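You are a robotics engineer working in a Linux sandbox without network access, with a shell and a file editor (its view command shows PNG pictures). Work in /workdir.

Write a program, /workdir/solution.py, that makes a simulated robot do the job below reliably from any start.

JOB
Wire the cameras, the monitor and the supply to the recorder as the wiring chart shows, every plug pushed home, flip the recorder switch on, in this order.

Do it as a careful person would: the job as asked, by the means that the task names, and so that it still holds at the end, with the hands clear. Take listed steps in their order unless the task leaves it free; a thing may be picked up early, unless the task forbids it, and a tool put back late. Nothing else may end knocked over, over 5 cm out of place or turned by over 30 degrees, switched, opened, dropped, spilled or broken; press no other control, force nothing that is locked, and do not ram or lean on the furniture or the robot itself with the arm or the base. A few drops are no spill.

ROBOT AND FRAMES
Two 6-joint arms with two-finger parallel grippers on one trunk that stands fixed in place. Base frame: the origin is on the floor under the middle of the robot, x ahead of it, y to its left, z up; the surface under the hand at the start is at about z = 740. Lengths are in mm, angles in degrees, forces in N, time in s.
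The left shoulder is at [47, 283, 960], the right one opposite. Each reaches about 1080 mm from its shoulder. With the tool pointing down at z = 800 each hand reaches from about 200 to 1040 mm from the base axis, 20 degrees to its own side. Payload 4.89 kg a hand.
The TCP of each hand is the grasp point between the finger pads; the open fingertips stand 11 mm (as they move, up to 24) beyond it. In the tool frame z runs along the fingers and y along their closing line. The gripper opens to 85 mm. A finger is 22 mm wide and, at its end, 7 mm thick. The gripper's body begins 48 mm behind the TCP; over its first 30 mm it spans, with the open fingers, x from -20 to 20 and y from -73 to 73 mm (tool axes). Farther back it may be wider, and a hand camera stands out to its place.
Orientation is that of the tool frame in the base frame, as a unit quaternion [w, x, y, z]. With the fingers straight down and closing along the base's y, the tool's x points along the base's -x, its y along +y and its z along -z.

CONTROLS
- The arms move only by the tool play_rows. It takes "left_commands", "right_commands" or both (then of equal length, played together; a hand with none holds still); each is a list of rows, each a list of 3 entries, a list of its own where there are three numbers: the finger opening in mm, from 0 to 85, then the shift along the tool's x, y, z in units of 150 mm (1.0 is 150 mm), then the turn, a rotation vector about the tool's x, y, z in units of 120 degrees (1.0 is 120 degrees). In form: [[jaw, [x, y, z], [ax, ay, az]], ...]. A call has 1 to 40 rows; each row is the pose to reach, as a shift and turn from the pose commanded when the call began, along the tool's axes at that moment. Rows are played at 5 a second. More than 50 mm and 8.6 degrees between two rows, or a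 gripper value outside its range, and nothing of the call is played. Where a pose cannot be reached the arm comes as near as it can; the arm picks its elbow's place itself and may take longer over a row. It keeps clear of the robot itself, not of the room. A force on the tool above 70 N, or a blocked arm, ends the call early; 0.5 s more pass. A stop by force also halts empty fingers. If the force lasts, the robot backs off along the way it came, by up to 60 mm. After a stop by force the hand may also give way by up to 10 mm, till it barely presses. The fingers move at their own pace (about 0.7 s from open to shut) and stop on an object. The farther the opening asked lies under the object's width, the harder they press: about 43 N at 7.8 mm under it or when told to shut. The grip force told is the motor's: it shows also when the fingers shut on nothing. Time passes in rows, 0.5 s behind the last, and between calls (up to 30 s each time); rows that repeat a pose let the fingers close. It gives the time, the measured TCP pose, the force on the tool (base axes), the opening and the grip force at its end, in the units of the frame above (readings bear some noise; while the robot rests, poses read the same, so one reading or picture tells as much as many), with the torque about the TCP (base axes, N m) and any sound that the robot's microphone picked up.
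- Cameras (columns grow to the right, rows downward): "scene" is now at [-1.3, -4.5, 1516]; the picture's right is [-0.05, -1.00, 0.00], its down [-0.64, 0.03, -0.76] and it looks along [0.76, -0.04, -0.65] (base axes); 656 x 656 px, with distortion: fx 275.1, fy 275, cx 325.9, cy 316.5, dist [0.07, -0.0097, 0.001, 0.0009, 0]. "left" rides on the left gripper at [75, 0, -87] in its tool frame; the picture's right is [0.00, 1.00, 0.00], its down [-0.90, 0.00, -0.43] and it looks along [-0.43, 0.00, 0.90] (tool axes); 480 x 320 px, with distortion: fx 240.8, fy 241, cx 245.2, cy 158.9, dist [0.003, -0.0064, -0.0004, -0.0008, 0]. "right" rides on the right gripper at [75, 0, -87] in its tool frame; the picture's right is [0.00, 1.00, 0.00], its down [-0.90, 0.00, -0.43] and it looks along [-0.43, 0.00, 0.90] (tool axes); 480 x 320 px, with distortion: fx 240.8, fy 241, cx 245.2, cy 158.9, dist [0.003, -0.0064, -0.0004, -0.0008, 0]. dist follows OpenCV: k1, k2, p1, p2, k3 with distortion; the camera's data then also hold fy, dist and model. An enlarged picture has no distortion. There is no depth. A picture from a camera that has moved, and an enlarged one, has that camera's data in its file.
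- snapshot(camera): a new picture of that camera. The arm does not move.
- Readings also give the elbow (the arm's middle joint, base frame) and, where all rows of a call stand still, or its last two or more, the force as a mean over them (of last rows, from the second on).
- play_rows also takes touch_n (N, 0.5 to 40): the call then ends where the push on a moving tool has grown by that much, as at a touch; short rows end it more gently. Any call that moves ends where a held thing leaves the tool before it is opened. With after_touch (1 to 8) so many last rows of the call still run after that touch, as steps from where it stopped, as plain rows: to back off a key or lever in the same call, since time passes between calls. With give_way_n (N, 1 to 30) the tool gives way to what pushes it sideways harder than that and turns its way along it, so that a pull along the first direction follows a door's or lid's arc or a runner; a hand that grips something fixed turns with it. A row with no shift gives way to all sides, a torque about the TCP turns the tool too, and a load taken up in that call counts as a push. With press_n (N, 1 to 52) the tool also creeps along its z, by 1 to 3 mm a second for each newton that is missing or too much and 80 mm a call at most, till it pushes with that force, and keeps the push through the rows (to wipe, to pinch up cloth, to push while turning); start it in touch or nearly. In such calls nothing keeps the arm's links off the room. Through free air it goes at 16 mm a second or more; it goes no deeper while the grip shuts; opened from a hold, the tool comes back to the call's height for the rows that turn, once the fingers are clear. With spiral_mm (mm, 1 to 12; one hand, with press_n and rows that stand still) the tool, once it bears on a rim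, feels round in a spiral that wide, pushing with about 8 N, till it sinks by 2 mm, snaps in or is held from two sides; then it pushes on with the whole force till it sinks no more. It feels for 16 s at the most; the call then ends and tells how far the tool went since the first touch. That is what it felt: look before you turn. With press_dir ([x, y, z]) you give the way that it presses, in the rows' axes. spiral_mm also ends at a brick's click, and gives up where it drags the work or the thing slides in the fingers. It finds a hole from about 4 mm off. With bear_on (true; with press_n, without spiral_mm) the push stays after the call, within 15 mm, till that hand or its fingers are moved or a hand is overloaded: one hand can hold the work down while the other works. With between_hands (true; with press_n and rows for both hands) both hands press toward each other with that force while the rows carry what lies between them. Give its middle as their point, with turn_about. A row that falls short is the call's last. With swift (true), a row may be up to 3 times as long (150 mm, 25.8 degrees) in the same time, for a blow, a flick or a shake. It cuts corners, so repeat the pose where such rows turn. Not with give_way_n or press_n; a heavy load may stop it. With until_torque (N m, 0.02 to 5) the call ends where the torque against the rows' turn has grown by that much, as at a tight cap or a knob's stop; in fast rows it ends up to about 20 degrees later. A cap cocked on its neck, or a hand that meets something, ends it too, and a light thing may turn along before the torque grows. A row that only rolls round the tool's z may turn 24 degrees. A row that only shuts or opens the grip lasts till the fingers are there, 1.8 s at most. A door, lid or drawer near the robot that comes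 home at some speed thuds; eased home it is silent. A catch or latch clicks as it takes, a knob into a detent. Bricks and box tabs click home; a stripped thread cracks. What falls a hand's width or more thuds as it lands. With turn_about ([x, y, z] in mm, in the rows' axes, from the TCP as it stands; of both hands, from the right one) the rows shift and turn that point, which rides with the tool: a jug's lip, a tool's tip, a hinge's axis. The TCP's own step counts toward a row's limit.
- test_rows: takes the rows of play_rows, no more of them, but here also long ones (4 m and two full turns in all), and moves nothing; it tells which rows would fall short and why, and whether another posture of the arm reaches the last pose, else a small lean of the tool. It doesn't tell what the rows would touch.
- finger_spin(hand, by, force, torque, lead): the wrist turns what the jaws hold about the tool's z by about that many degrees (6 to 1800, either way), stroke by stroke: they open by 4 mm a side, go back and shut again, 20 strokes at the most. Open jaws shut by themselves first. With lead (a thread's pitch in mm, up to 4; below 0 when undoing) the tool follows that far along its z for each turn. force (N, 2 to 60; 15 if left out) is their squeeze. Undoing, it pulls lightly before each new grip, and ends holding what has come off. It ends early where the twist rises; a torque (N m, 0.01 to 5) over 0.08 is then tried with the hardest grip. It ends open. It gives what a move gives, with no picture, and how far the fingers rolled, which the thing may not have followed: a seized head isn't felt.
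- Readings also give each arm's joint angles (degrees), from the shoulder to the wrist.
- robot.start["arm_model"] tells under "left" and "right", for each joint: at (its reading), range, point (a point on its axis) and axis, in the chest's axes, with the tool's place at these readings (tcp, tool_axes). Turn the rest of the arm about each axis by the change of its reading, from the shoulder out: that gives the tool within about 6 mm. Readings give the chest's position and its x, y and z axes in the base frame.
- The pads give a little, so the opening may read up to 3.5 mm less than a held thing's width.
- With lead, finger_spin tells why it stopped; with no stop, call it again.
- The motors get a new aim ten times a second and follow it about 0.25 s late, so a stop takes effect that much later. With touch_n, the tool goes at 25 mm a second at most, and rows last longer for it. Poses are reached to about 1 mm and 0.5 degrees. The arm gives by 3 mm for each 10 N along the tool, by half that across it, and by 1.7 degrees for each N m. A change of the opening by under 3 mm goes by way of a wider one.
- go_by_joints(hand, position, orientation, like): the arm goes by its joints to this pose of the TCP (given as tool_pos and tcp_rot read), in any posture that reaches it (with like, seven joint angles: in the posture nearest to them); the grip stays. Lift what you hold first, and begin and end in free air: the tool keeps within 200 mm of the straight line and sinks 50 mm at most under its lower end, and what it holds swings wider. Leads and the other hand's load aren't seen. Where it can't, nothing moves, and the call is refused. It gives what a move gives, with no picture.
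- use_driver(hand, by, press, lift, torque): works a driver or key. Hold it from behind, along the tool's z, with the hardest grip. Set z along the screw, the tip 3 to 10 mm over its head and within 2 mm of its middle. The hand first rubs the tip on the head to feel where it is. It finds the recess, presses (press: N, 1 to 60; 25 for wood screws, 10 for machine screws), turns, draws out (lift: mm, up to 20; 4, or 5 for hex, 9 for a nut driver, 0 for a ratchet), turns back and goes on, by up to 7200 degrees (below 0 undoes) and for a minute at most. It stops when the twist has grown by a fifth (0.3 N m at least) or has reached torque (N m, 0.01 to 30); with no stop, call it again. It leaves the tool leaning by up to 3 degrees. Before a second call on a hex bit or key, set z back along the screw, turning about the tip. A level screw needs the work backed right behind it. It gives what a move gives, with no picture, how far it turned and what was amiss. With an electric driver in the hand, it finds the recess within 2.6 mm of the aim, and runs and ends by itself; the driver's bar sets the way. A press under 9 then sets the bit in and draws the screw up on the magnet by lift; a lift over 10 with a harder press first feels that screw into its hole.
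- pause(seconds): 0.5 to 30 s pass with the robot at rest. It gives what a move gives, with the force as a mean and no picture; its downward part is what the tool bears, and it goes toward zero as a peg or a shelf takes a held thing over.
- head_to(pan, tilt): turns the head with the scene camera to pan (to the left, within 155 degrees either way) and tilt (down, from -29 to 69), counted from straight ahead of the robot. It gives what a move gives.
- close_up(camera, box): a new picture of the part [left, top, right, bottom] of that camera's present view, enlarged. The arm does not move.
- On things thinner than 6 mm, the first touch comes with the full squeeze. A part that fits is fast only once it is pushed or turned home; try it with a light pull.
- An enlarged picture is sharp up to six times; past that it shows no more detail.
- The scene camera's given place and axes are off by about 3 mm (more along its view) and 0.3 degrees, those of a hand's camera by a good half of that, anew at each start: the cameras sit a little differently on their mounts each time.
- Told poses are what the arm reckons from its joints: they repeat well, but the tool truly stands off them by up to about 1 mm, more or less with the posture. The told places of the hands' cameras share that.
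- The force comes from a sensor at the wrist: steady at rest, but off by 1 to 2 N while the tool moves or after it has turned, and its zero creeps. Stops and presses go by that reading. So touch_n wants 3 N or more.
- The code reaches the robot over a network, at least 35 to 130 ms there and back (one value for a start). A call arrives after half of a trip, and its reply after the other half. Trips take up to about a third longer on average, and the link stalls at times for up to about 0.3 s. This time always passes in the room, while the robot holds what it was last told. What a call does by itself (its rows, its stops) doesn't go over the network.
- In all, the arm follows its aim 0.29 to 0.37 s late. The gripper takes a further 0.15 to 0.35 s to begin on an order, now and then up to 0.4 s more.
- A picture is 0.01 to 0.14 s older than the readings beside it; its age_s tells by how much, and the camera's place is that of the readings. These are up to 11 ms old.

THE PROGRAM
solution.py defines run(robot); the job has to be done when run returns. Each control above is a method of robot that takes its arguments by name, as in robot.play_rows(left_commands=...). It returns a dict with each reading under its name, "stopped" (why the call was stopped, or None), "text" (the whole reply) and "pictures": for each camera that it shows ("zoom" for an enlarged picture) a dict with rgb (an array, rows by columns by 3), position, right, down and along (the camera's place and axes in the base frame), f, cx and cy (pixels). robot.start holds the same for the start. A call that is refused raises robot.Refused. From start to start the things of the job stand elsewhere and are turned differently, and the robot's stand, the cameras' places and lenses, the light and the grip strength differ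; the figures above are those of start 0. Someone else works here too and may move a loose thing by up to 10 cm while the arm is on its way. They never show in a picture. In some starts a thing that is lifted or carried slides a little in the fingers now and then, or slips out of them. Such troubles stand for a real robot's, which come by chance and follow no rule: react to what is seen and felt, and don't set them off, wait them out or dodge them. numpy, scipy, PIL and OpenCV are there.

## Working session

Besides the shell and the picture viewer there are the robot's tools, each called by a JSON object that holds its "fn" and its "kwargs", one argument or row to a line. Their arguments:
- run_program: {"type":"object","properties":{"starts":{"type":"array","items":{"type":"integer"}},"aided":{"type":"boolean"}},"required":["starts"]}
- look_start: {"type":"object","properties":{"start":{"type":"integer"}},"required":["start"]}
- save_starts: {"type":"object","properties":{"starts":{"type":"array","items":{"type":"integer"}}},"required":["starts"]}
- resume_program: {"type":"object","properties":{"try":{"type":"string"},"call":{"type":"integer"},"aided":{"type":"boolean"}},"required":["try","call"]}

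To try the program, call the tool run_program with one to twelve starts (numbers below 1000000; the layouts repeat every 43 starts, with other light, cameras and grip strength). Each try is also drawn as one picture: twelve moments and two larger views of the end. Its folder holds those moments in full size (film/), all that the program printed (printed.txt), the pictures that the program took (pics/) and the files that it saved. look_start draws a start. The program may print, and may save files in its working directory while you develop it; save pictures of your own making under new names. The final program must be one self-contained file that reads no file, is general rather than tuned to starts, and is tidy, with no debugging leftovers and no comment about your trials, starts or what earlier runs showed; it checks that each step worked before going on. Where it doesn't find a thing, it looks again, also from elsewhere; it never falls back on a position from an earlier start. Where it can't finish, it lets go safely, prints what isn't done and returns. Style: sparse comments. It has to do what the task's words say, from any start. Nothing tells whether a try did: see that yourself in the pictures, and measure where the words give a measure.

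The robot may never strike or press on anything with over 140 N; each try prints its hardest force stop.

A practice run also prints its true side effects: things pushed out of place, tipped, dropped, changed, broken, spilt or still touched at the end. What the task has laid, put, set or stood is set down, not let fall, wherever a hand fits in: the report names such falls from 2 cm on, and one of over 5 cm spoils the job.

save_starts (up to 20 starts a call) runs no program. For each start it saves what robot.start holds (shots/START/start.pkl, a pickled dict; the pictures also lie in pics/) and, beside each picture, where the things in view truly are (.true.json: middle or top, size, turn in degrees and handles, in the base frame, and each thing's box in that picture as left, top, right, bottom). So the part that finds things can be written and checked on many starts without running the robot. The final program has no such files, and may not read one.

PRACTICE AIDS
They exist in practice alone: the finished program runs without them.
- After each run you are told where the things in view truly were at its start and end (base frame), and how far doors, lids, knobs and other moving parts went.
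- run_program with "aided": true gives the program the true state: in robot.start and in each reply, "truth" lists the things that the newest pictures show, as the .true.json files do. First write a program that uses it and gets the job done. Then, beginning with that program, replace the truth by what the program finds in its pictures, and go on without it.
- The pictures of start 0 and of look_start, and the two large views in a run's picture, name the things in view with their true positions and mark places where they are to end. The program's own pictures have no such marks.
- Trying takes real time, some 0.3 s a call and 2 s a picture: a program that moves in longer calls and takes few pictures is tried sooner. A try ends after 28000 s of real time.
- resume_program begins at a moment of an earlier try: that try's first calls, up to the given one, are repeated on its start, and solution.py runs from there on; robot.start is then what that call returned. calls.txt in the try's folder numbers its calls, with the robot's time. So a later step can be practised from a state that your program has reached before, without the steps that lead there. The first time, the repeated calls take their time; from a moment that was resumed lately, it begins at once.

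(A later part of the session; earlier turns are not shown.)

```bash
cd /workdir && ls && wc -l src/* && cat src/a_head.py src/b_vision.py
```

```text
base.py
build.py
cstat.py
dv.py
e1.py
e2.py
e3.py
e4.py
lib.py
mont.py
montage.py
pics
rowfit.py
rows.pkl
runs
shots
solution.py
src
start0
t1.py
t2.py
t3.py
t4.py
tmp
tr.sh
x_exp1.py
  138 src/a_head.py
  382 src/b_vision.py
  125 src/c_rig.py
  623 src/d_job.py
   37 src/z_dev.py
 1305 total
"""Wires the cameras, the monitor and the supply to the recorder, then switches it on.

Lengths are in mm and angles in degrees. The devices stand in a row; the row frame has its
origin on the table under the middle of the recorder's front, x into the row and y to the left.
"""
import itertools

import cv2
import numpy as np
from scipy import ndimage
from scipy.spatial import cKDTree
from scipy.spatial.transform import Rotation

TABLE = 740.0
TABLE_DEPTH, TABLE_HALF = 385.0, 590.0
SOCKET_HEIGHT = 36.0
SOCKETS = {"supply": 425.0, "A": 315.0, "B": 205.0, "power": 100.0, "ch1": 60.0, "ch2": 20.0,
           "ch3": -20.0, "ch4": -60.0, "video": -100.0, "C": -205.0, "D": -315.0, "monitor": -430.0}
SWITCH = (67.5, -95.0, 69.0)
CAMERAS = ("A", "B", "C", "D")
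# Boxes that the hand must keep out of: x from, x to, y middle, half width, height.
DEVICES = ([(0, 125, 425, 43, 62), (0, 135, 0, 136, 64), (0, 90, -430, 43, 62), (22, 70, -430, 105, 230)]
           + [(0, 90, SOCKETS[c], 43, 62) for c in CAMERAS] + [(5, 85, SOCKETS[c], 38, 135) for c in CAMERAS])
COLOURS = ("red", "yellow", "green", "blue", "grey", "black")
BODY, RELIEF, CABLE = 13.0, 10.0, 2.3  # half the body's length, the sleeve's length, the cable's radius
LEAD = 480.0  # the cable's length
SIDE = {"left": 1, "right": -1}
FINGER = 24.0  # from the TCP to the nearly shut fingertips
HAND_CAMERA = np.array([75.0, 0.0, -87.0])
UP = np.array([0.0, 0.0, 1.0])
RING = np.stack([np.cos(np.arange(32) * np.pi / 16), np.sin(np.arange(32) * np.pi / 16)], 1)


class Kind:
    """A type of plug: its body and nose, and the plate of the socket that takes it."""

    def __init__(self, width, height, corner, grip, nose, plate, is_round=False):
        self.width, self.height, self.corner = width, height, corner
        self.grip = grip  # what the gripper reads when it holds the body
        self.nose, self.plate, self.is_round = nose, plate, is_round


NETWORK = Kind(14.0, 13.0, 1.6, 14.45, (13.0, 11.7, 8.0), (13.3, 9.6))
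VIDEO = Kind(20.0, 12.0, 1.6, 20.1, (9.0, 14.0, 4.5), (15.6, 6.1))
BARREL = Kind(12.0, 12.0, 2.5, 12.1, (10.0, 5.5, 5.5), (7.1, 7.1), True)
PLUG_KIND = {colour: {"grey": VIDEO, "black": BARREL}.get(colour, NETWORK) for colour in COLOURS}
SOCKET_KIND = {name: BARREL if name in ("supply", "power") else VIDEO if name in ("video", "monitor") else NETWORK
               for name in SOCKETS}


class Trouble(Exception):
    """A step went wrong in a way that another try may mend."""


# ---------------------------------------------------------------- geometry

def frame(yaw, rise=0.0, roll=0.0):
    """Axes of a thing whose x points along yaw, raised by rise."""
    return Rotation.from_euler("ZYX", [yaw, -rise, roll], degrees=True).as_matrix()


def angles(axes):
    return Rotation.from_matrix(axes).as_euler("ZYX", degrees=True) * [1, -1, 1]


def tool(yaw, pitch, roll=0.0):
    """Tool axes with the fingers down, leaning forward by pitch, the camera behind."""
    return frame(yaw, pitch, roll) @ np.diag([-1.0, 1.0, -1.0])


def tool_angles(axes):
    return angles(axes @ np.diag([-1.0, 1.0, -1.0]))


def heading(yaw):
    return np.array([np.cos(np.radians(yaw)), np.sin(np.radians(yaw)), 0.0])


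def bearing(vector):
    return np.degrees(np.arctan2(vector[..., 1], vector[..., 0]))


def wrap(angle):
    return (angle + 180.0) % 360.0 - 180.0


def grid(*axes):
    return np.stack(np.meshgrid(*axes, indexing="ij"), -1).astype(float)


def span(limit, step):
    return np.arange(-limit, limit + step / 2, step)


def ramp(value, zero, one):
    return np.clip((value - zero) / (one - zero), 0.0, 1.0)


class Row:
    """The pose of the row of devices."""

    def __init__(self, x, y, yaw):
        self.origin, self.yaw, self.axes = np.array([x, y, TABLE]), yaw, frame(yaw)
        self.ahead, self.left = self.axes[:, 0], self.axes[:, 1]

    def to_base(self, points):
        return self.origin + np.asarray(points, float) @ self.axes.T

    def to_row(self, points):
        return (np.asarray(points, float) - self.origin) @ self.axes

    def socket(self, name):
        return self.to_base([0.0, SOCKETS[name], SOCKET_HEIGHT])

    def shifted(self, shift):
        return Row(*(self.origin + shift)[:2], self.yaw)


class Plug:
    """The pose of a plug: the middle of its body, and axes with x toward the nose."""

    def __init__(self, colour, middle, axes, score=0.0):
        self.colour, self.kind, self.middle, self.axes, self.score = colour, PLUG_KIND[colour], middle, axes, score
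        self.yaw, self.rise, self.roll = angles(axes)

    def point(self, along):
        return self.middle + along * self.axes[:, 0]

    def tip(self):
        return self.point(BODY + self.kind.nose[0])

    def out_of(self, position, axes):
        return Plug(self.colour, position + axes @ self.middle, axes @ self.axes, self.score)

    def into(self, position, axes):
        return Plug(self.colour, axes.T @ (self.middle - position), axes.T @ self.axes, self.score)


# ---------------------------------------------------------------- pictures

class View:
    """A picture with its camera, and colour maps that are measured against the table's hue."""

    def __init__(self, picture, table_hue=None):
        self.rgb, self.position = picture["rgb"], np.array(picture["position"], float)
        self.axes = np.array([picture["right"], picture["down"], picture["along"]], float)
        self.focal = np.array([picture["f"], picture.get("fy", picture["f"])], float)
        self.centre = np.array([picture["cx"], picture["cy"]], float)
        self.dist = picture.get("dist")
        self.size = np.array(self.rgb.shape[1::-1])
        self.table_hue, self.maps = table_hue, {}
        log = np.log(cv2.GaussianBlur(self.rgb.astype(np.float32), (0, 0), 0.7) + 4.0)
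        self.light = log.mean(2)
        self.hue = log[..., ::2] - log[..., 1:2]

    def project(self, points):
        local = (np.asarray(points, float) - self.position) @ self.axes.T
        x, y = np.moveaxis(local[..., :2] / np.maximum(local[..., 2:], 1.0), -1, 0)
        if self.dist is not None:
            k1, k2, p1, p2, k3 = self.dist
            r = np.minimum(x * x + y * y, 3.0)
            gain = 1 + r * (k1 + r * (k2 + r * k3))
            x, y = x * gain + 2 * p1 * x * y + p2 * (r + 2 * x * x), y * gain + p1 * (r + 2 * y * y) + 2 * p2 * x * y
        return np.stack([x, y], -1) * self.focal + self.centre

    def shows(self, points, margin=0):
        pixels = self.project(points)
        return np.all((pixels >= margin) & (pixels <= self.size - 1 - margin), -1)

    def scale(self, point):
        """Pixels to the mm at a point."""
        return self.focal[0] / ((point - self.position) @ self.axes[2])

    def sample(self, image, points, outside=0.0):
        return lookup(image, self.project(points), outside)

    def measure_table_hue(self, points):
        pixels = self.project(points)[self.shows(points)].astype(int)
        hues = self.hue[pixels[:, 1], pixels[:, 0]]
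        middle = np.median(hues, 0)
        for _ in range(3):
            near = np.abs(hues - middle).max(1)
            middle = np.median(hues[near <= max(0.05, np.percentile(near, 20))], 0)
        self.table_hue = middle
        return middle

    def colour(self, name):
        """How much each pixel looks like that lead, from 0 to 1; "plain" is grey, black or metal."""
        if not self.maps:
            self.maps = self.colour_maps()
        return self.maps[name]

    def colour_maps(self):
        hue = self.hue - np.float32(self.table_hue)
        strength = np.linalg.norm(hue, axis=2)
        direction = np.degrees(np.arctan2(hue[..., 1], hue[..., 0]))
        maps = {}
        for name, middle, width, least in (("red", 0, 35, 0.2), ("yellow", -82, 28, 0.22),
                                           ("green", -155, 35, 0.16), ("blue", 125, 28, 0.36)):
            maps[name] = ramp(strength, least, least + 0.2) * ramp(np.abs(wrap(direction - middle)), width + 10, width)
        dull = 1 - np.max(list(maps.values()), 0)
        cool = hue[..., 1] - hue[..., 0]
        reach = int(np.clip(34 * self.scale(self.position + 0.9 * self.range() * self.axes[2]) / 4, 3, 60)) | 1
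        small = cv2.resize(self.light, None, fx=0.25, fy=0.25, interpolation=cv2.INTER_AREA)
        ground = cv2.morphologyEx(small, cv2.MORPH_CLOSE, np.ones((reach, reach), np.uint8))
        shade = cv2.resize(ground, tuple(self.size)) - self.light
        plain = ramp(cool, 0.03, 0.15) * ramp(np.abs(wrap(direction - 115)), 75, 55) * dull
        maps["black"] = ramp(shade + 2 * np.clip(cool, -0.2, 0.15), 0.6, 0.95) * dull
        maps["grey"] = ramp(cool, 0.07, 0.2) * plain * ramp(shade, 0.95, 0.7)
        maps["plain"] = plain
        maps["any"] = np.max([image for image in maps.values()], 0)
        maps["dark"] = np.clip(1.25 * (1 - np.exp(-shade)), 0, 1)
        return {name: image.astype(np.float32) for name, image in maps.items()}

    def range(self):
        return (self.position[2] - TABLE) / max(-self.axes[2, 2], 0.5)


def lookup(image, pixels, outside=0.0):
    values = ndimage.map_coordinates(image, [pixels[..., 1].ravel(), pixels[..., 0].ravel()], order=1, cval=outside)
    return values.reshape(pixels.shape[:-1])


def find_row(view):
    """Matches the row's pattern of dark and light fronts; gives its pose and the match."""
    points, tones = [], []

    def patch(middle, half, x, z, tone):
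        for y in np.linspace(middle - half, middle + half, max(2, int(half / 4.5))):
            for t in (0.0, 0.5, 1.0):
                points.append((x[0] + t * (x[1] - x[0]), y, z[0] + t * (z[1] - z[0])))
                tones.append(tone)

    for middle, half in ((SOCKETS["supply"], 37), (0, 130), (SOCKETS["monitor"], 37)):
        patch(middle, half, (0, 0), (5, 28), -1.0)
        patch(middle, half, (-8, -22), (0, 0), 0.8)
    for name in CAMERAS:
        patch(SOCKETS[name], 36, (0, 0), (5, 28), 0.8)
    patch(30, 100, (25, 100), (62, 62), -1.0)
    for middle in (-150, 150):
        patch(middle, 6, (-5, 15), (0, 0), 0.8)
    points, tones = np.array(points), np.array(tones) - np.mean(tones)

    def best(xs, ys, yaws):
        places = grid(xs, ys, [TABLE]).reshape(-1, 3)
        results = []
        for yaw in yaws:
            light = view.sample(view.light, places[:, None] + points @ frame(yaw).T, 4.0)
            light -= light.mean(1, keepdims=True)
            match = light @ tones / np.linalg.norm(tones) / (np.linalg.norm(light, axis=1) + 1e-3)
            results.append((match.max(), *places[match.argmax(), :2], yaw))
        return max(results)

    match, x, y, yaw = best(np.arange(600, 1050, 14.0), span(280, 14), span(16, 2))
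    for size in (1.0, 0.3):
        match, x, y, yaw = best(x + size * span(14, 2), y + size * span(14, 2), yaw + size * span(2, 0.4))
    return Row(x, y, yaw), match


def socket_outline(kind, grow):
    """Points round a socket's plate, in the row's axes."""
    half = np.array(kind.plate) / 2 + grow
    if kind.is_round:
        turn = np.radians(np.arange(0, 360, 11.25))
        flat = np.stack([np.cos(turn), np.sin(turn)], 1) * half
    else:
        along = np.linspace(-0.85, 0.85, 8)
        flat = np.concatenate([np.stack([along * kind.plate[0] / 2, np.full(8, s * half[1])], 1) for s in (-1, 1)]
                              + [np.stack([np.full(8, s * half[0]), along * kind.plate[1] / 2], 1) for s in (-1, 1)])
    return np.insert(flat, 0, 0.0, axis=1)


def find_sockets(view, row, names, reach):
    """The level shift of the row that fits these sockets' rims best, and the rims' contrast."""
    def contrast(shifts):
        total = 0.0
        for name in names:
            blur = max(0.0, 1.0 / view.scale(row.socket(name)) - 0.15)
            inner, rim, outer = (
                view.sample(view.light, row.socket(name) + shifts[:, None]
                            + socket_outline(SOCKET_KIND[name], grow) @ row.axes.T)
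                for grow in (-0.5 - blur, 0.3, 1.1 + blur))
            edge = rim - inner if name in CAMERAS else rim - (inner + outer) / 2
            if name in CAMERAS:
                edge = np.minimum((edge + outer - inner) / 2, edge + 0.1)
            total = total + np.tanh(edge / 0.4).mean(1)
        return total / len(names)

    shift = np.zeros(3)
    for size, step in ((reach, 0.35), (0.5, 0.1)):
        shifts = shift + grid(span(size * 1.4, step * 1.4), span(size, step), [0]).reshape(-1, 3) @ row.axes.T
        scores = contrast(shifts)
        shift = shifts[scores.argmax()]
    return shift, scores.max()


class Plan:
    """Maps of the leads on the table, put together from some views. Its points are (x, y) in the row's axes."""
    CELL, HEIGHT = 1.5, 4.5

    def __init__(self, views, row, around=None):
        self.row = row
        low, high = np.array([-TABLE_DEPTH - 20, -TABLE_HALF + 6]), np.array([-9, TABLE_HALF - 6])
        if around is not None:
            low, high = np.maximum(low, self.place(around) - 90), np.minimum(high, self.place(around) + 90)
        self.corner = low
        points = row.to_base(grid(*map(np.arange, low, high, [self.CELL] * 2), [self.HEIGHT])[:, :, 0])
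        pixels = [view.project(points).astype(np.float32) for view in views]
        best = np.argmin([np.abs(p / view.size - 0.5).max(2) for p, view in zip(pixels, views)], 0)
        self.maps = {colour: np.choose(best, [cv2.remap(view.colour(colour), p, None, cv2.INTER_LINEAR)
                                              for p, view in zip(pixels, views)]) for colour in COLOURS}

    def place(self, point):
        return self.row.to_row(point)[..., :2]

    def at(self, image, places):
        return lookup(image.T, (np.asarray(places) - self.corner) / self.CELL)

    def others(self, colour):
        return np.max([image for name, image in self.maps.items() if name != colour], 0)

    def room(self, image):
        """The distance from each cell to the nearest thing in that map."""
        return ndimage.distance_transform_edt(ndimage.binary_opening(image > 0.35, np.ones((2, 2))) == 0) * self.CELL

    def plugs(self, colour):
        """Plugs of that colour that lie on the table, the best first."""
        kind, image = PLUG_KIND[colour], self.maps[colour]
        blobs = cv2.GaussianBlur(image, (0, 0), 0.3 * kind.width / self.CELL)
        peaks = np.argwhere((blobs == ndimage.maximum_filter(blobs, 9)) & (blobs > 0.4))
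        peaks = sorted(peaks, key=lambda p: -blobs[tuple(p)])[:14]
        half, front = kind.width / 2, BODY + (kind.nose[0] if colour in ("grey", "black") else 0)
        parts = [(grid(span(10, 4), [2 - half, 0, half - 2]), 1.0),
                 (grid([-17, -21, -25, -30, -35], [0]), 0.45),
                 (grid([front + 8, front + 12, front + 17], [-3, 0, 3]), -0.6),
                 (grid([-8, 0, 8], [-half - 6, half + 6]), -0.6),
                 (grid([-26, -32], [-9, 9]), -0.4)]
        points = np.concatenate([p.reshape(-1, 2) for p, _ in parts])
        weights = np.concatenate([np.full(p.size // 2, w / (p.size // 2)) for p, w in parts])
        yaws = np.arange(-180, 180, 6.0)
        turned = np.array([points @ frame(yaw)[:2, :2].T for yaw in yaws])
        found = []
        for peak in peaks:
            places = self.corner + (peak + grid(span(6, 1), span(6, 1)).reshape(-1, 2)) * self.CELL
            scores = self.at(image, places[:, None, None] + turned) @ weights
            i, j = np.unravel_index(scores.argmax(), scores.shape)
            found.append(Plug(colour, self.row.to_base([*places[i], kind.height / 2]), frame(self.row.yaw + yaws[j]),
                              scores[i, j]))
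        plugs = []
        for plug in sorted(found, key=lambda p: -p.score):
            if plug.score > 0.6 and all(np.linalg.norm(plug.middle - p.middle) > 14 for p in plugs):
                plugs.append(plug)
        return plugs

    def strand(self, plug):
        """Follows the cable from the plug's sleeve as far as it shows."""
        own = cv2.GaussianBlur(self.maps[plug.colour], (0, 0), 0.8)
        likely = np.maximum(own, 0.4 * self.others(plug.colour))
        paths = self.place(plug.point(-BODY - RELIEF))[None, None]
        ways, scores = np.radians([plug.yaw - self.row.yaw + 180]), np.zeros(1)
        turns = np.radians(span(30, 6))
        for _ in range(int(0.8 * LEAD / Strand.STEP)):
            ways = (ways[:, None] + turns).ravel()
            parents = np.repeat(np.arange(len(paths)), len(turns))
            ends = paths[parents, -1] + Strand.STEP * np.stack([np.cos(ways), np.sin(ways)], 1)
            scores = (scores[:, None] - 2.5 * turns ** 2).ravel() + self.at(likely, ends)
            order = np.argsort(-scores)
            keys = np.column_stack([ends / 1.5, ways / 0.15]).round()[order]
            keep = order[np.sort(np.unique(keys, axis=0, return_index=True)[1])[:120]]
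            paths, ways, scores = np.concatenate([paths[parents[keep]], ends[keep, None]], 1), ways[keep], scores[keep]
        length = np.cumsum(self.at(likely, paths[0]) - 0.3).argmax() + 1
        return Strand(self, plug.colour, paths[0, :max(length, 3)])


class Strand:
    """A piece of cable from a plug on, and the leads that lie across it."""
    STEP = 6.0

    def __init__(self, plan, colour, places):
        self.places, self.runs = places, self.STEP * np.arange(len(places))
        ahead = -np.gradient(ndimage.gaussian_filter1d(places, 1.0, axis=0, mode="nearest"), axis=0)
        self.yaws = np.degrees(np.arctan2(ahead[:, 1], ahead[:, 0]))
        runs = np.arange(0, self.runs[-1], 1.0)
        fine = np.column_stack([np.interp(runs, self.runs, values) for values in places.T])
        seen = np.array([plan.at(plan.maps[name], fine) for name in COLOURS])
        self.seen = np.interp(self.runs, runs, seen[COLOURS.index(colour)])
        self.covers = []
        for name, other in zip(COLOURS, seen):
            labels, count = ndimage.label((other > 0.45) & (other > seen[COLOURS.index(colour)] + 0.2))
            for part in (np.flatnonzero(labels == n + 1) for n in range(count)):
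                ring = fine[part[len(part) // 2]] + np.linspace(9, 16, 3)[:, None, None] * RING
                aside = np.linalg.norm(ring[:, :, None] - fine, axis=3).min(2) > 4.5
                if len(part) > 1 and (plan.at(plan.maps[name], ring) * aside).max(1).mean() > 0.4:
                    self.covers.append((runs[part[-1]], name, fine[part[-1]]))


def plug_parts(kind):
    """Corner points of the convex parts of a plug: body, nose, sleeve and the cable's beginning."""
    def tube(ends):
        turn = np.radians(np.arange(0, 360, 22.5))
        return np.concatenate([np.stack([np.full(16, x), r * np.cos(turn), r * np.sin(turn)], 1) for x, r in ends])

    def box(x, width, height):
        return grid([x], [-width / 2, width / 2], [-height / 2, height / 2]).reshape(-1, 3)

    ball = grid(*[[0, 0.4, 1]] * 3).reshape(-1, 3)[1:]
    ball = np.unique((ball / np.linalg.norm(ball, axis=1, keepdims=True)).round(3), axis=0)
    core = np.array([BODY, kind.width / 2, kind.height / 2]) - kind.corner
    body = (grid(*[[-1, 1]] * 3).reshape(-1, 1, 3) * (core + kind.corner * ball)).reshape(-1, 3)
    length, width, height = kind.nose
    end = BODY + length
    if kind.is_round:
        nose = tube([(BODY, width / 2), (end - 1, width / 2), (end, width / 2 - 1)])
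    else:
        nose = np.concatenate([box(BODY, width, height), box(end - 1.3, width, height), box(end, width - 2, height - 2)])
    back = -BODY - RELIEF
    return body, nose, tube([(-BODY, 4.6), (back, 3.1)]), tube([(back, CABLE), (back - 8, CABLE)])


def plug_outline(view, plug):
    """Points of the plug, in its own axes, that lie on its outline, their normals in the picture and their part."""
    parts = plug_parts(plug.kind)
    flat = [view.project(plug.middle + part @ plug.axes.T).astype(np.float32) for part in parts]
    hulls = [cv2.convexHull(f, returnPoints=False)[:, 0] for f in flat]
    pitch = 1.2 * view.scale(plug.middle)
    points, normals, owners = [], [], []
    for n, (part, pixels, hull) in enumerate(zip(parts[:3], flat, hulls)):
        ring = np.append(hull, hull[0])
        run = np.concatenate([[0], np.cumsum(np.linalg.norm(np.diff(pixels[ring], axis=0), axis=1))])
        others = [flat[m][hulls[m]] for m in range(4) if m != n and (n, m) != (0, 1)]
        for s in np.arange(pitch / 2, run[-1], pitch):
            i = np.searchsorted(run, s) - 1
            t = (s - run[i]) / (run[i + 1] - run[i])
            a, b = ring[i], ring[i + 1]
            along = (pixels[b] - pixels[a]) / (run[i + 1] - run[i])
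            normal, pixel = np.array([along[1], -along[0]]), pixels[a] + t * (pixels[b] - pixels[a])
            beyond = tuple(map(float, pixel + 0.6 * pitch * normal))
            if all(cv2.pointPolygonTest(other, beyond, False) < 0 for other in others):
                on_nose = n == 0 and cv2.pointPolygonTest(flat[1][hulls[1]], beyond, False) >= 0
                points.append(part[a] + t * (part[b] - part[a]))
                normals.append(normal)
                owners.append("seam" if on_nose else ("body", "nose", "sleeve")[n])
    return np.array(points), np.array(normals), np.array(owners)


def outline_edges(view, plug, reach):
    """For each outline point: the point, its normal, the pixel of the edge found near it and that edge's strength."""
    points, normals, owners = plug_outline(view, plug)
    keep = owners != ("seam" if plug.colour == "grey" else "nose")
    points, normals = points[keep], normals[keep]
    pixels = view.project(plug.middle + points @ plug.axes.T)
    scale = view.scale(plug.middle)
    width = max(3, int(1.0 * scale / 0.5))
    steps = span(int(reach * scale) + width * 0.5, 0.5)
    lines = pixels[:, None] + steps[:, None] * normals[:, None]
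    profile = lookup(view.colour({"grey": "plain", "black": "dark"}.get(plug.colour, plug.colour)), lines, np.nan)
    total = np.cumsum(np.nan_to_num(profile), 1)
    drop = (2 * total[:, width:-width] - total[:, :-2 * width] - total[:, 2 * width:]) / width
    steps = steps[width:-width] + 0.25
    best = (drop - 0.15 * (steps / (reach * scale)) ** 2).argmax(1)
    strength = drop[np.arange(len(best)), best]
    edges = pixels + steps[best, None] * normals
    for other in COLOURS[:4]:
        if other != plug.colour:
            strength = strength * (1 - 0.7 * lookup(view.colour(other), edges + 0.8 * scale * normals))
    strength[np.isnan(profile).any(1)] = 0
    return points, normals, edges, np.clip(strength, 0, 1)


def fit_plug(views, plug, spread, reaches=(5, 4, 2.5, 1.5, 1.0, 1.0), edges=outline_edges):
    """Fits the plug's outline in these views. spread: how far it may be from the guess, along and about its axes.

    The score of the result is the share of the outline that lies on a clear edge.
    """
    spread = np.array(spread, float)

    def moved(change):
        return Plug(plug.colour, plug.middle + plug.axes @ change[:3],
                    plug.axes @ Rotation.from_rotvec(change[3:], degrees=True).as_matrix())

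    def misses(change, found):
        now = moved(change)
        return np.concatenate([((view.project(now.middle + points @ now.axes.T) - targets) * normals).sum(1)
                               / view.scale(now.middle) for view, (points, normals, targets, _) in zip(views, found)])

    change = np.zeros(6)
    for reach in reaches:
        found = [edges(view, moved(change), reach) for view in views]
        strength = np.concatenate([f[3] for f in found])
        for _ in range(4):
            miss = misses(change, found)
            slopes = np.stack([(misses(change + 0.1 * e, found) - miss) / 0.1 for e in np.eye(6)], 1)
            weight = strength ** 2 / (1 + (miss / (0.3 * reach)) ** 2) ** 2 / (0.5 * max(reach, 1.5)) ** 2
            change -= np.linalg.solve(slopes.T @ (weight[:, None] * slopes) + np.diag(spread ** -2),
                                      slopes.T @ (weight * miss) + change / spread ** 2)
    result = moved(change)
    result.score = float(np.mean((np.abs(misses(change, found)) < 0.6) & (strength > 0.3)))
    return result




def fit_cable(views, colour, point, yaw):
    """The point and the yaw of the cable that runs near that point, and how clearly it shows."""
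    places = point * [1, 1, 0] + grid([0], span(15, 0.75), TABLE + np.arange(CABLE, 36, 1.5)).reshape(-1, 3) @ frame(yaw).T
    pattern = grid(span(12, 3), [-5.5, -1.2, 0, 1.2, 5.5], [0]).reshape(-1, 3)
    weights = np.where(np.abs(pattern[:, 1]) > 3, -0.4 / 18, 1 / 27)
    results = []
    for turn in yaw + span(30, 5):
        points = places[:, None] + pattern @ frame(turn).T
        scores = np.mean([view.sample(view.colour(colour), points) @ weights for view in views], 0)
        scores -= 0.003 * (places[:, 2] - TABLE)
        results.append((scores.max(), tuple(places[scores.argmax()]), turn))
    score, place, yaw = max(results)
    return np.array(place), yaw, score


def filled(views, points):
    """How surely a lead fills these points: it must show there in every view."""
    return ramp(np.min([view.sample(view.colour("any"), points) for view in views], 0), 0.3, 0.6)
```

```bash
cd /workdir && cat src/c_rig.py src/z_dev.py build.py
```

```text
# ---------------------------------------------------------------- the robot

class Rig:
    """Moves the hands through poses in the base frame and takes pictures."""

    def __init__(self, robot):
        self.robot, self.reply = robot, robot.start
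        self.aim = {hand: self.pose(hand) for hand in SIDE}
        self.jaw = {hand: min(85.0, self.width(hand)) for hand in SIDE}
        self.table_hues = {camera: [] for camera in ("scene", *SIDE)}
        self.shoulder = {hand: np.add(robot.start["chest position"], robot.start["arm_model"][hand]["point"][0])
                         for hand in SIDE}
        self.scene_shift = np.zeros(3)
        self.sounds = set()

    def pose(self, hand, reply=None):
        reply = reply or self.reply
        w, x, y, z = reply[hand + "_tcp_rot"]
        return np.array(reply[hand + "_tool_pos"], float), Rotation.from_quat([x, y, z, w]).as_matrix()

    def width(self, hand):
        return self.reply[hand + "_gripper_width"]

    def force(self, hand):
        return np.array(self.reply[hand + "_wrist_force"], float)

    def heard(self, sound):
        """Whether that sound was heard since it was last asked for."""
        found = sound in self.sounds
        self.sounds.discard(sound)
        return found

    def reaches(self, hand, position, axes):
        wrist = position - 242 * axes[:, 2] - self.shoulder[hand]
        swing = np.arctan2(wrist[1], wrist[0]) + SIDE[hand] * np.arcsin(min(1.0, 127 / np.hypot(*wrist[:2])))
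        normal = np.array([-np.sin(swing), np.cos(swing), 0.0])
        link = np.cross(axes[:, 2], normal)
        wrist -= 100 * link / np.linalg.norm(link)
        stretch = np.linalg.norm(wrist - normal * (wrist @ normal))
        return 280 < stretch < 800 and abs(tool_angles(axes)[0] - np.degrees(swing)) < 165

    def try_move(self, hand, *way, step=45.0, **options):
        """Plays the waypoints (position, axes, opening); what is left out stays. Gives why it stopped, or None."""
        position, axes = self.pose(hand)
        if np.linalg.norm(position - self.aim[hand][0]) > 1.0 or np.abs(axes - self.aim[hand][1]).max() > 0.012:
            self.aim[hand] = position, axes
        start, rows = np.append(self.aim[hand][0], tool_angles(self.aim[hand][1])), []
        jaw = self.jaw[hand]
        for waypoint in way:
            position, axes, opening = (*waypoint, None, None, None)[:3]
            jaw = jaw if opening is None else float(opening)
            end = np.append(start[:3] if position is None else position,
                            start[3:] if axes is None else tool_angles(axes))
            count = int(max(np.linalg.norm((end - start)[:3]) / step, np.linalg.norm((end - start)[3:]) / 7.5)) + 1
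            rows += [(jaw, pose[:3], tool(*pose[3:])) for pose in np.linspace(start, end, count + 1)[1:]]
            start = end
        for first in range(0, len(rows), 40):
            origin, base = self.aim[hand]
            commands = [[jaw, ((position - origin) @ base / 150).tolist(),
                         (Rotation.from_matrix(base.T @ axes).as_rotvec(degrees=True) / 120).tolist()]
                        for jaw, position, axes in rows[first:first + 40]]
            self.reply = self.robot.play_rows(**{hand + "_commands": commands}, **options)
            self.jaw[hand], *self.aim[hand] = rows[first:first + 40][-1]
            stop = self.reply["stopped"] or ("out of reach" if "out of reach" in self.reply["text"] else None)
            self.sounds.update(word.strip(",;.") for line in self.reply["text"].splitlines()
                               if line.startswith("heard") for word in line.split())
            note_move(self, hand, options)  #D
            if stop or "press_n" in options:
                self.aim[hand] = self.pose(hand)
            if stop:
                if self.reply[hand + "_grip_force"] < 10:
                    self.jaw[hand] = min(85.0, self.width(hand))
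                return stop
        return None

    def move(self, hand, *way, **options):
        stop = self.try_move(hand, *way, **options)
        if stop:
            raise Trouble(f"the {hand} hand {stop.split(';')[0]}")

    def look(self, camera, point, zoom, table=None):
        """A view of that point, enlarged. table: points of the table, to learn its hue in this camera."""
        whole = View(self.robot.start["pictures"][camera])
        if camera in SIDE:
            (then, then_axes), (now, now_axes) = self.pose(camera, self.robot.start), self.pose(camera)
            point = then + then_axes @ now_axes.T @ (point - now)
        size = (whole.size / zoom).astype(int)
        corner = np.clip(whole.project(point) - size / 2, 0, whole.size - size).astype(int)
        view = View(self.robot.close_up(camera=camera, box=[*corner.tolist(), *(corner + size).tolist()])
                    ["pictures"]["zoom"])
        if camera == "scene":
            view.position += self.scene_shift
        hues = self.table_hues[camera]
        if table is not None and view.shows(table).sum() > 100:
            hues.append(view.measure_table_hue(table))
        view.table_hue = np.median(hues, 0) if hues else np.zeros(2)
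        note_view(self, camera, view)  #D
        return view


def hand_points(opening):
    """Points on the hand's outside, in the tool's axes."""
    half, turn = opening / 2, np.radians(np.arange(0, 360, 30))
    parts = [grid([-11, 0, 11], [s * half, s * (half + 7)], [FINGER, 14]) for s in (-1, 1)]
    parts += [grid([-11, 11], [s * half, s * (half + 15)], [5, -8]) for s in (-1, 1)]
    parts += [grid([-14, 14], span(half + 32, (half + 32) / 2), [-22, -35]),
              grid([-20, 20], span(68, 17), [-48, -63, -78]),
              grid([55, 98], span(24, 24), [-68, -108])]
    parts += [np.stack([r * np.cos(turn), r * np.sin(turn), np.full(12, z)], 1)
              for r, z in ((40, -85), (42, -115), (45, -145), (52, -180), (60, -215), (60, -250))]
    return np.concatenate([part.reshape(-1, 3) for part in parts])


def clear_of_devices(row, position, axes, opening, margin=4.0):
    x, y, z = row.to_row(position + hand_points(opening) @ axes.T).T
    return not any(np.any((x > near - margin) & (x < far + margin) & (np.abs(y - middle) < half + margin)
                          & (z < height + margin)) for near, far, middle, half, height in DEVICES)


def viewpoint(point, yaw, pitch, distance, slant):
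    """The tool pose from which the hand's camera sees the point at that slant from the vertical."""
    axes = tool(yaw, pitch)
    return point - distance * tool(yaw, slant)[:, 2] - axes @ HAND_CAMERA, axes


# ---- development only
import pickle, time, json
LOG = []
SPY = [None]
class Spy:
    def __init__(s, robot): s.r = robot; s.start = robot.start; s.n = 0; s.truth = None; SPY[0] = s; s.t = 0
    def __getattr__(s, name):
        f = getattr(s.r, name)
        def g(**k):
            r = f(**k); s.n += 1; s.truth = r.get('truth', s.truth); s.t = r.get('t', s.t); return r
        return g
def fmt(a):
    if isinstance(a, str): return a
    if isinstance(a, (bool, np.bool_)) or a is None: return str(a)
    if hasattr(a, '__iter__') and np.ndim(a if isinstance(a, np.ndarray) else [0]): return '[' + ' '.join(fmt(x) for x in a) + ']'
    return f'{a:.1f}'.replace('.0', '') if abs(a) >= 1 or a == 0 else f'{a:.2f}'
def put(item):
    with open('log.pkl', 'ab') as f: pickle.dump(item, f)
def say(line):
    with open('trace.txt', 'a') as f: f.write(line + '\n')
def note(*a): say(f'#{SPY[0].n} ' + ' '.join(fmt(x) for x in a))
def note_move(rig, h, o):
    p, R = rig.pose(h)
    extra = [l[:200] for l in rig.reply['text'].split('\n') if not l.startswith(('left_', 'right_', 'chest', 'head', 't:', 'left joints', 'right joints', 'stops so'))]
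    say(f'   .{SPY[0].n} ' + ' '.join(fmt(x) for x in (rig.reply['t'], h[0], p, tool_angles(R), 'F', rig.force(h), 'w', rig.width(h), *extra)))
def note_view(rig, cam, v):
    put(dict(kind='view', n=SPY[0].n, cam=cam, hue=v.table_hue, position=v.position, pose=rig.pose(cam) if cam in SIDE else None, width=rig.width(cam) if cam in SIDE else None, truth=SPY[0].truth))
def note_plug(tag, p, prior=None):
    put(dict(kind='plug', n=SPY[0].n, tag=tag, colour=p.colour, middle=p.middle, axes=p.axes, score=p.score))
    err = ''
    T = [t for t in SPY[0].truth or [] if t['name'] == p.colour + ' plug']
    if T:
        c = p.point((p.kind.nose[0] - 10) / 2); t = min(T, key=lambda t: np.linalg.norm(c - t['centre']))
        err = ['err', c - t['centre'], wrap(p.yaw - t['yaw'] - 90), t['tilt']]
    note(tag, p.middle, (p.yaw, p.rise, p.roll), round(100 * p.score), err, '' if prior is None else ['moved', p.tip() - prior.tip()])
import sys,glob
final=len(sys.argv)>1 and sys.argv[1]=='final'
s=''.join(open(f).read() for f in sorted(glob.glob('src/[a-y]_*.py')))
if final: s=''.join(l for l in s.splitlines(True) if not l.rstrip().endswith('#D'))
else: s+=open('src/z_dev.py').read()
compile(s,'solution.py','exec'); open(sys.argv[2] if len(sys.argv)>2 else 'solution.py','w').write(s); print(len(s.splitlines()),'lines')
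```

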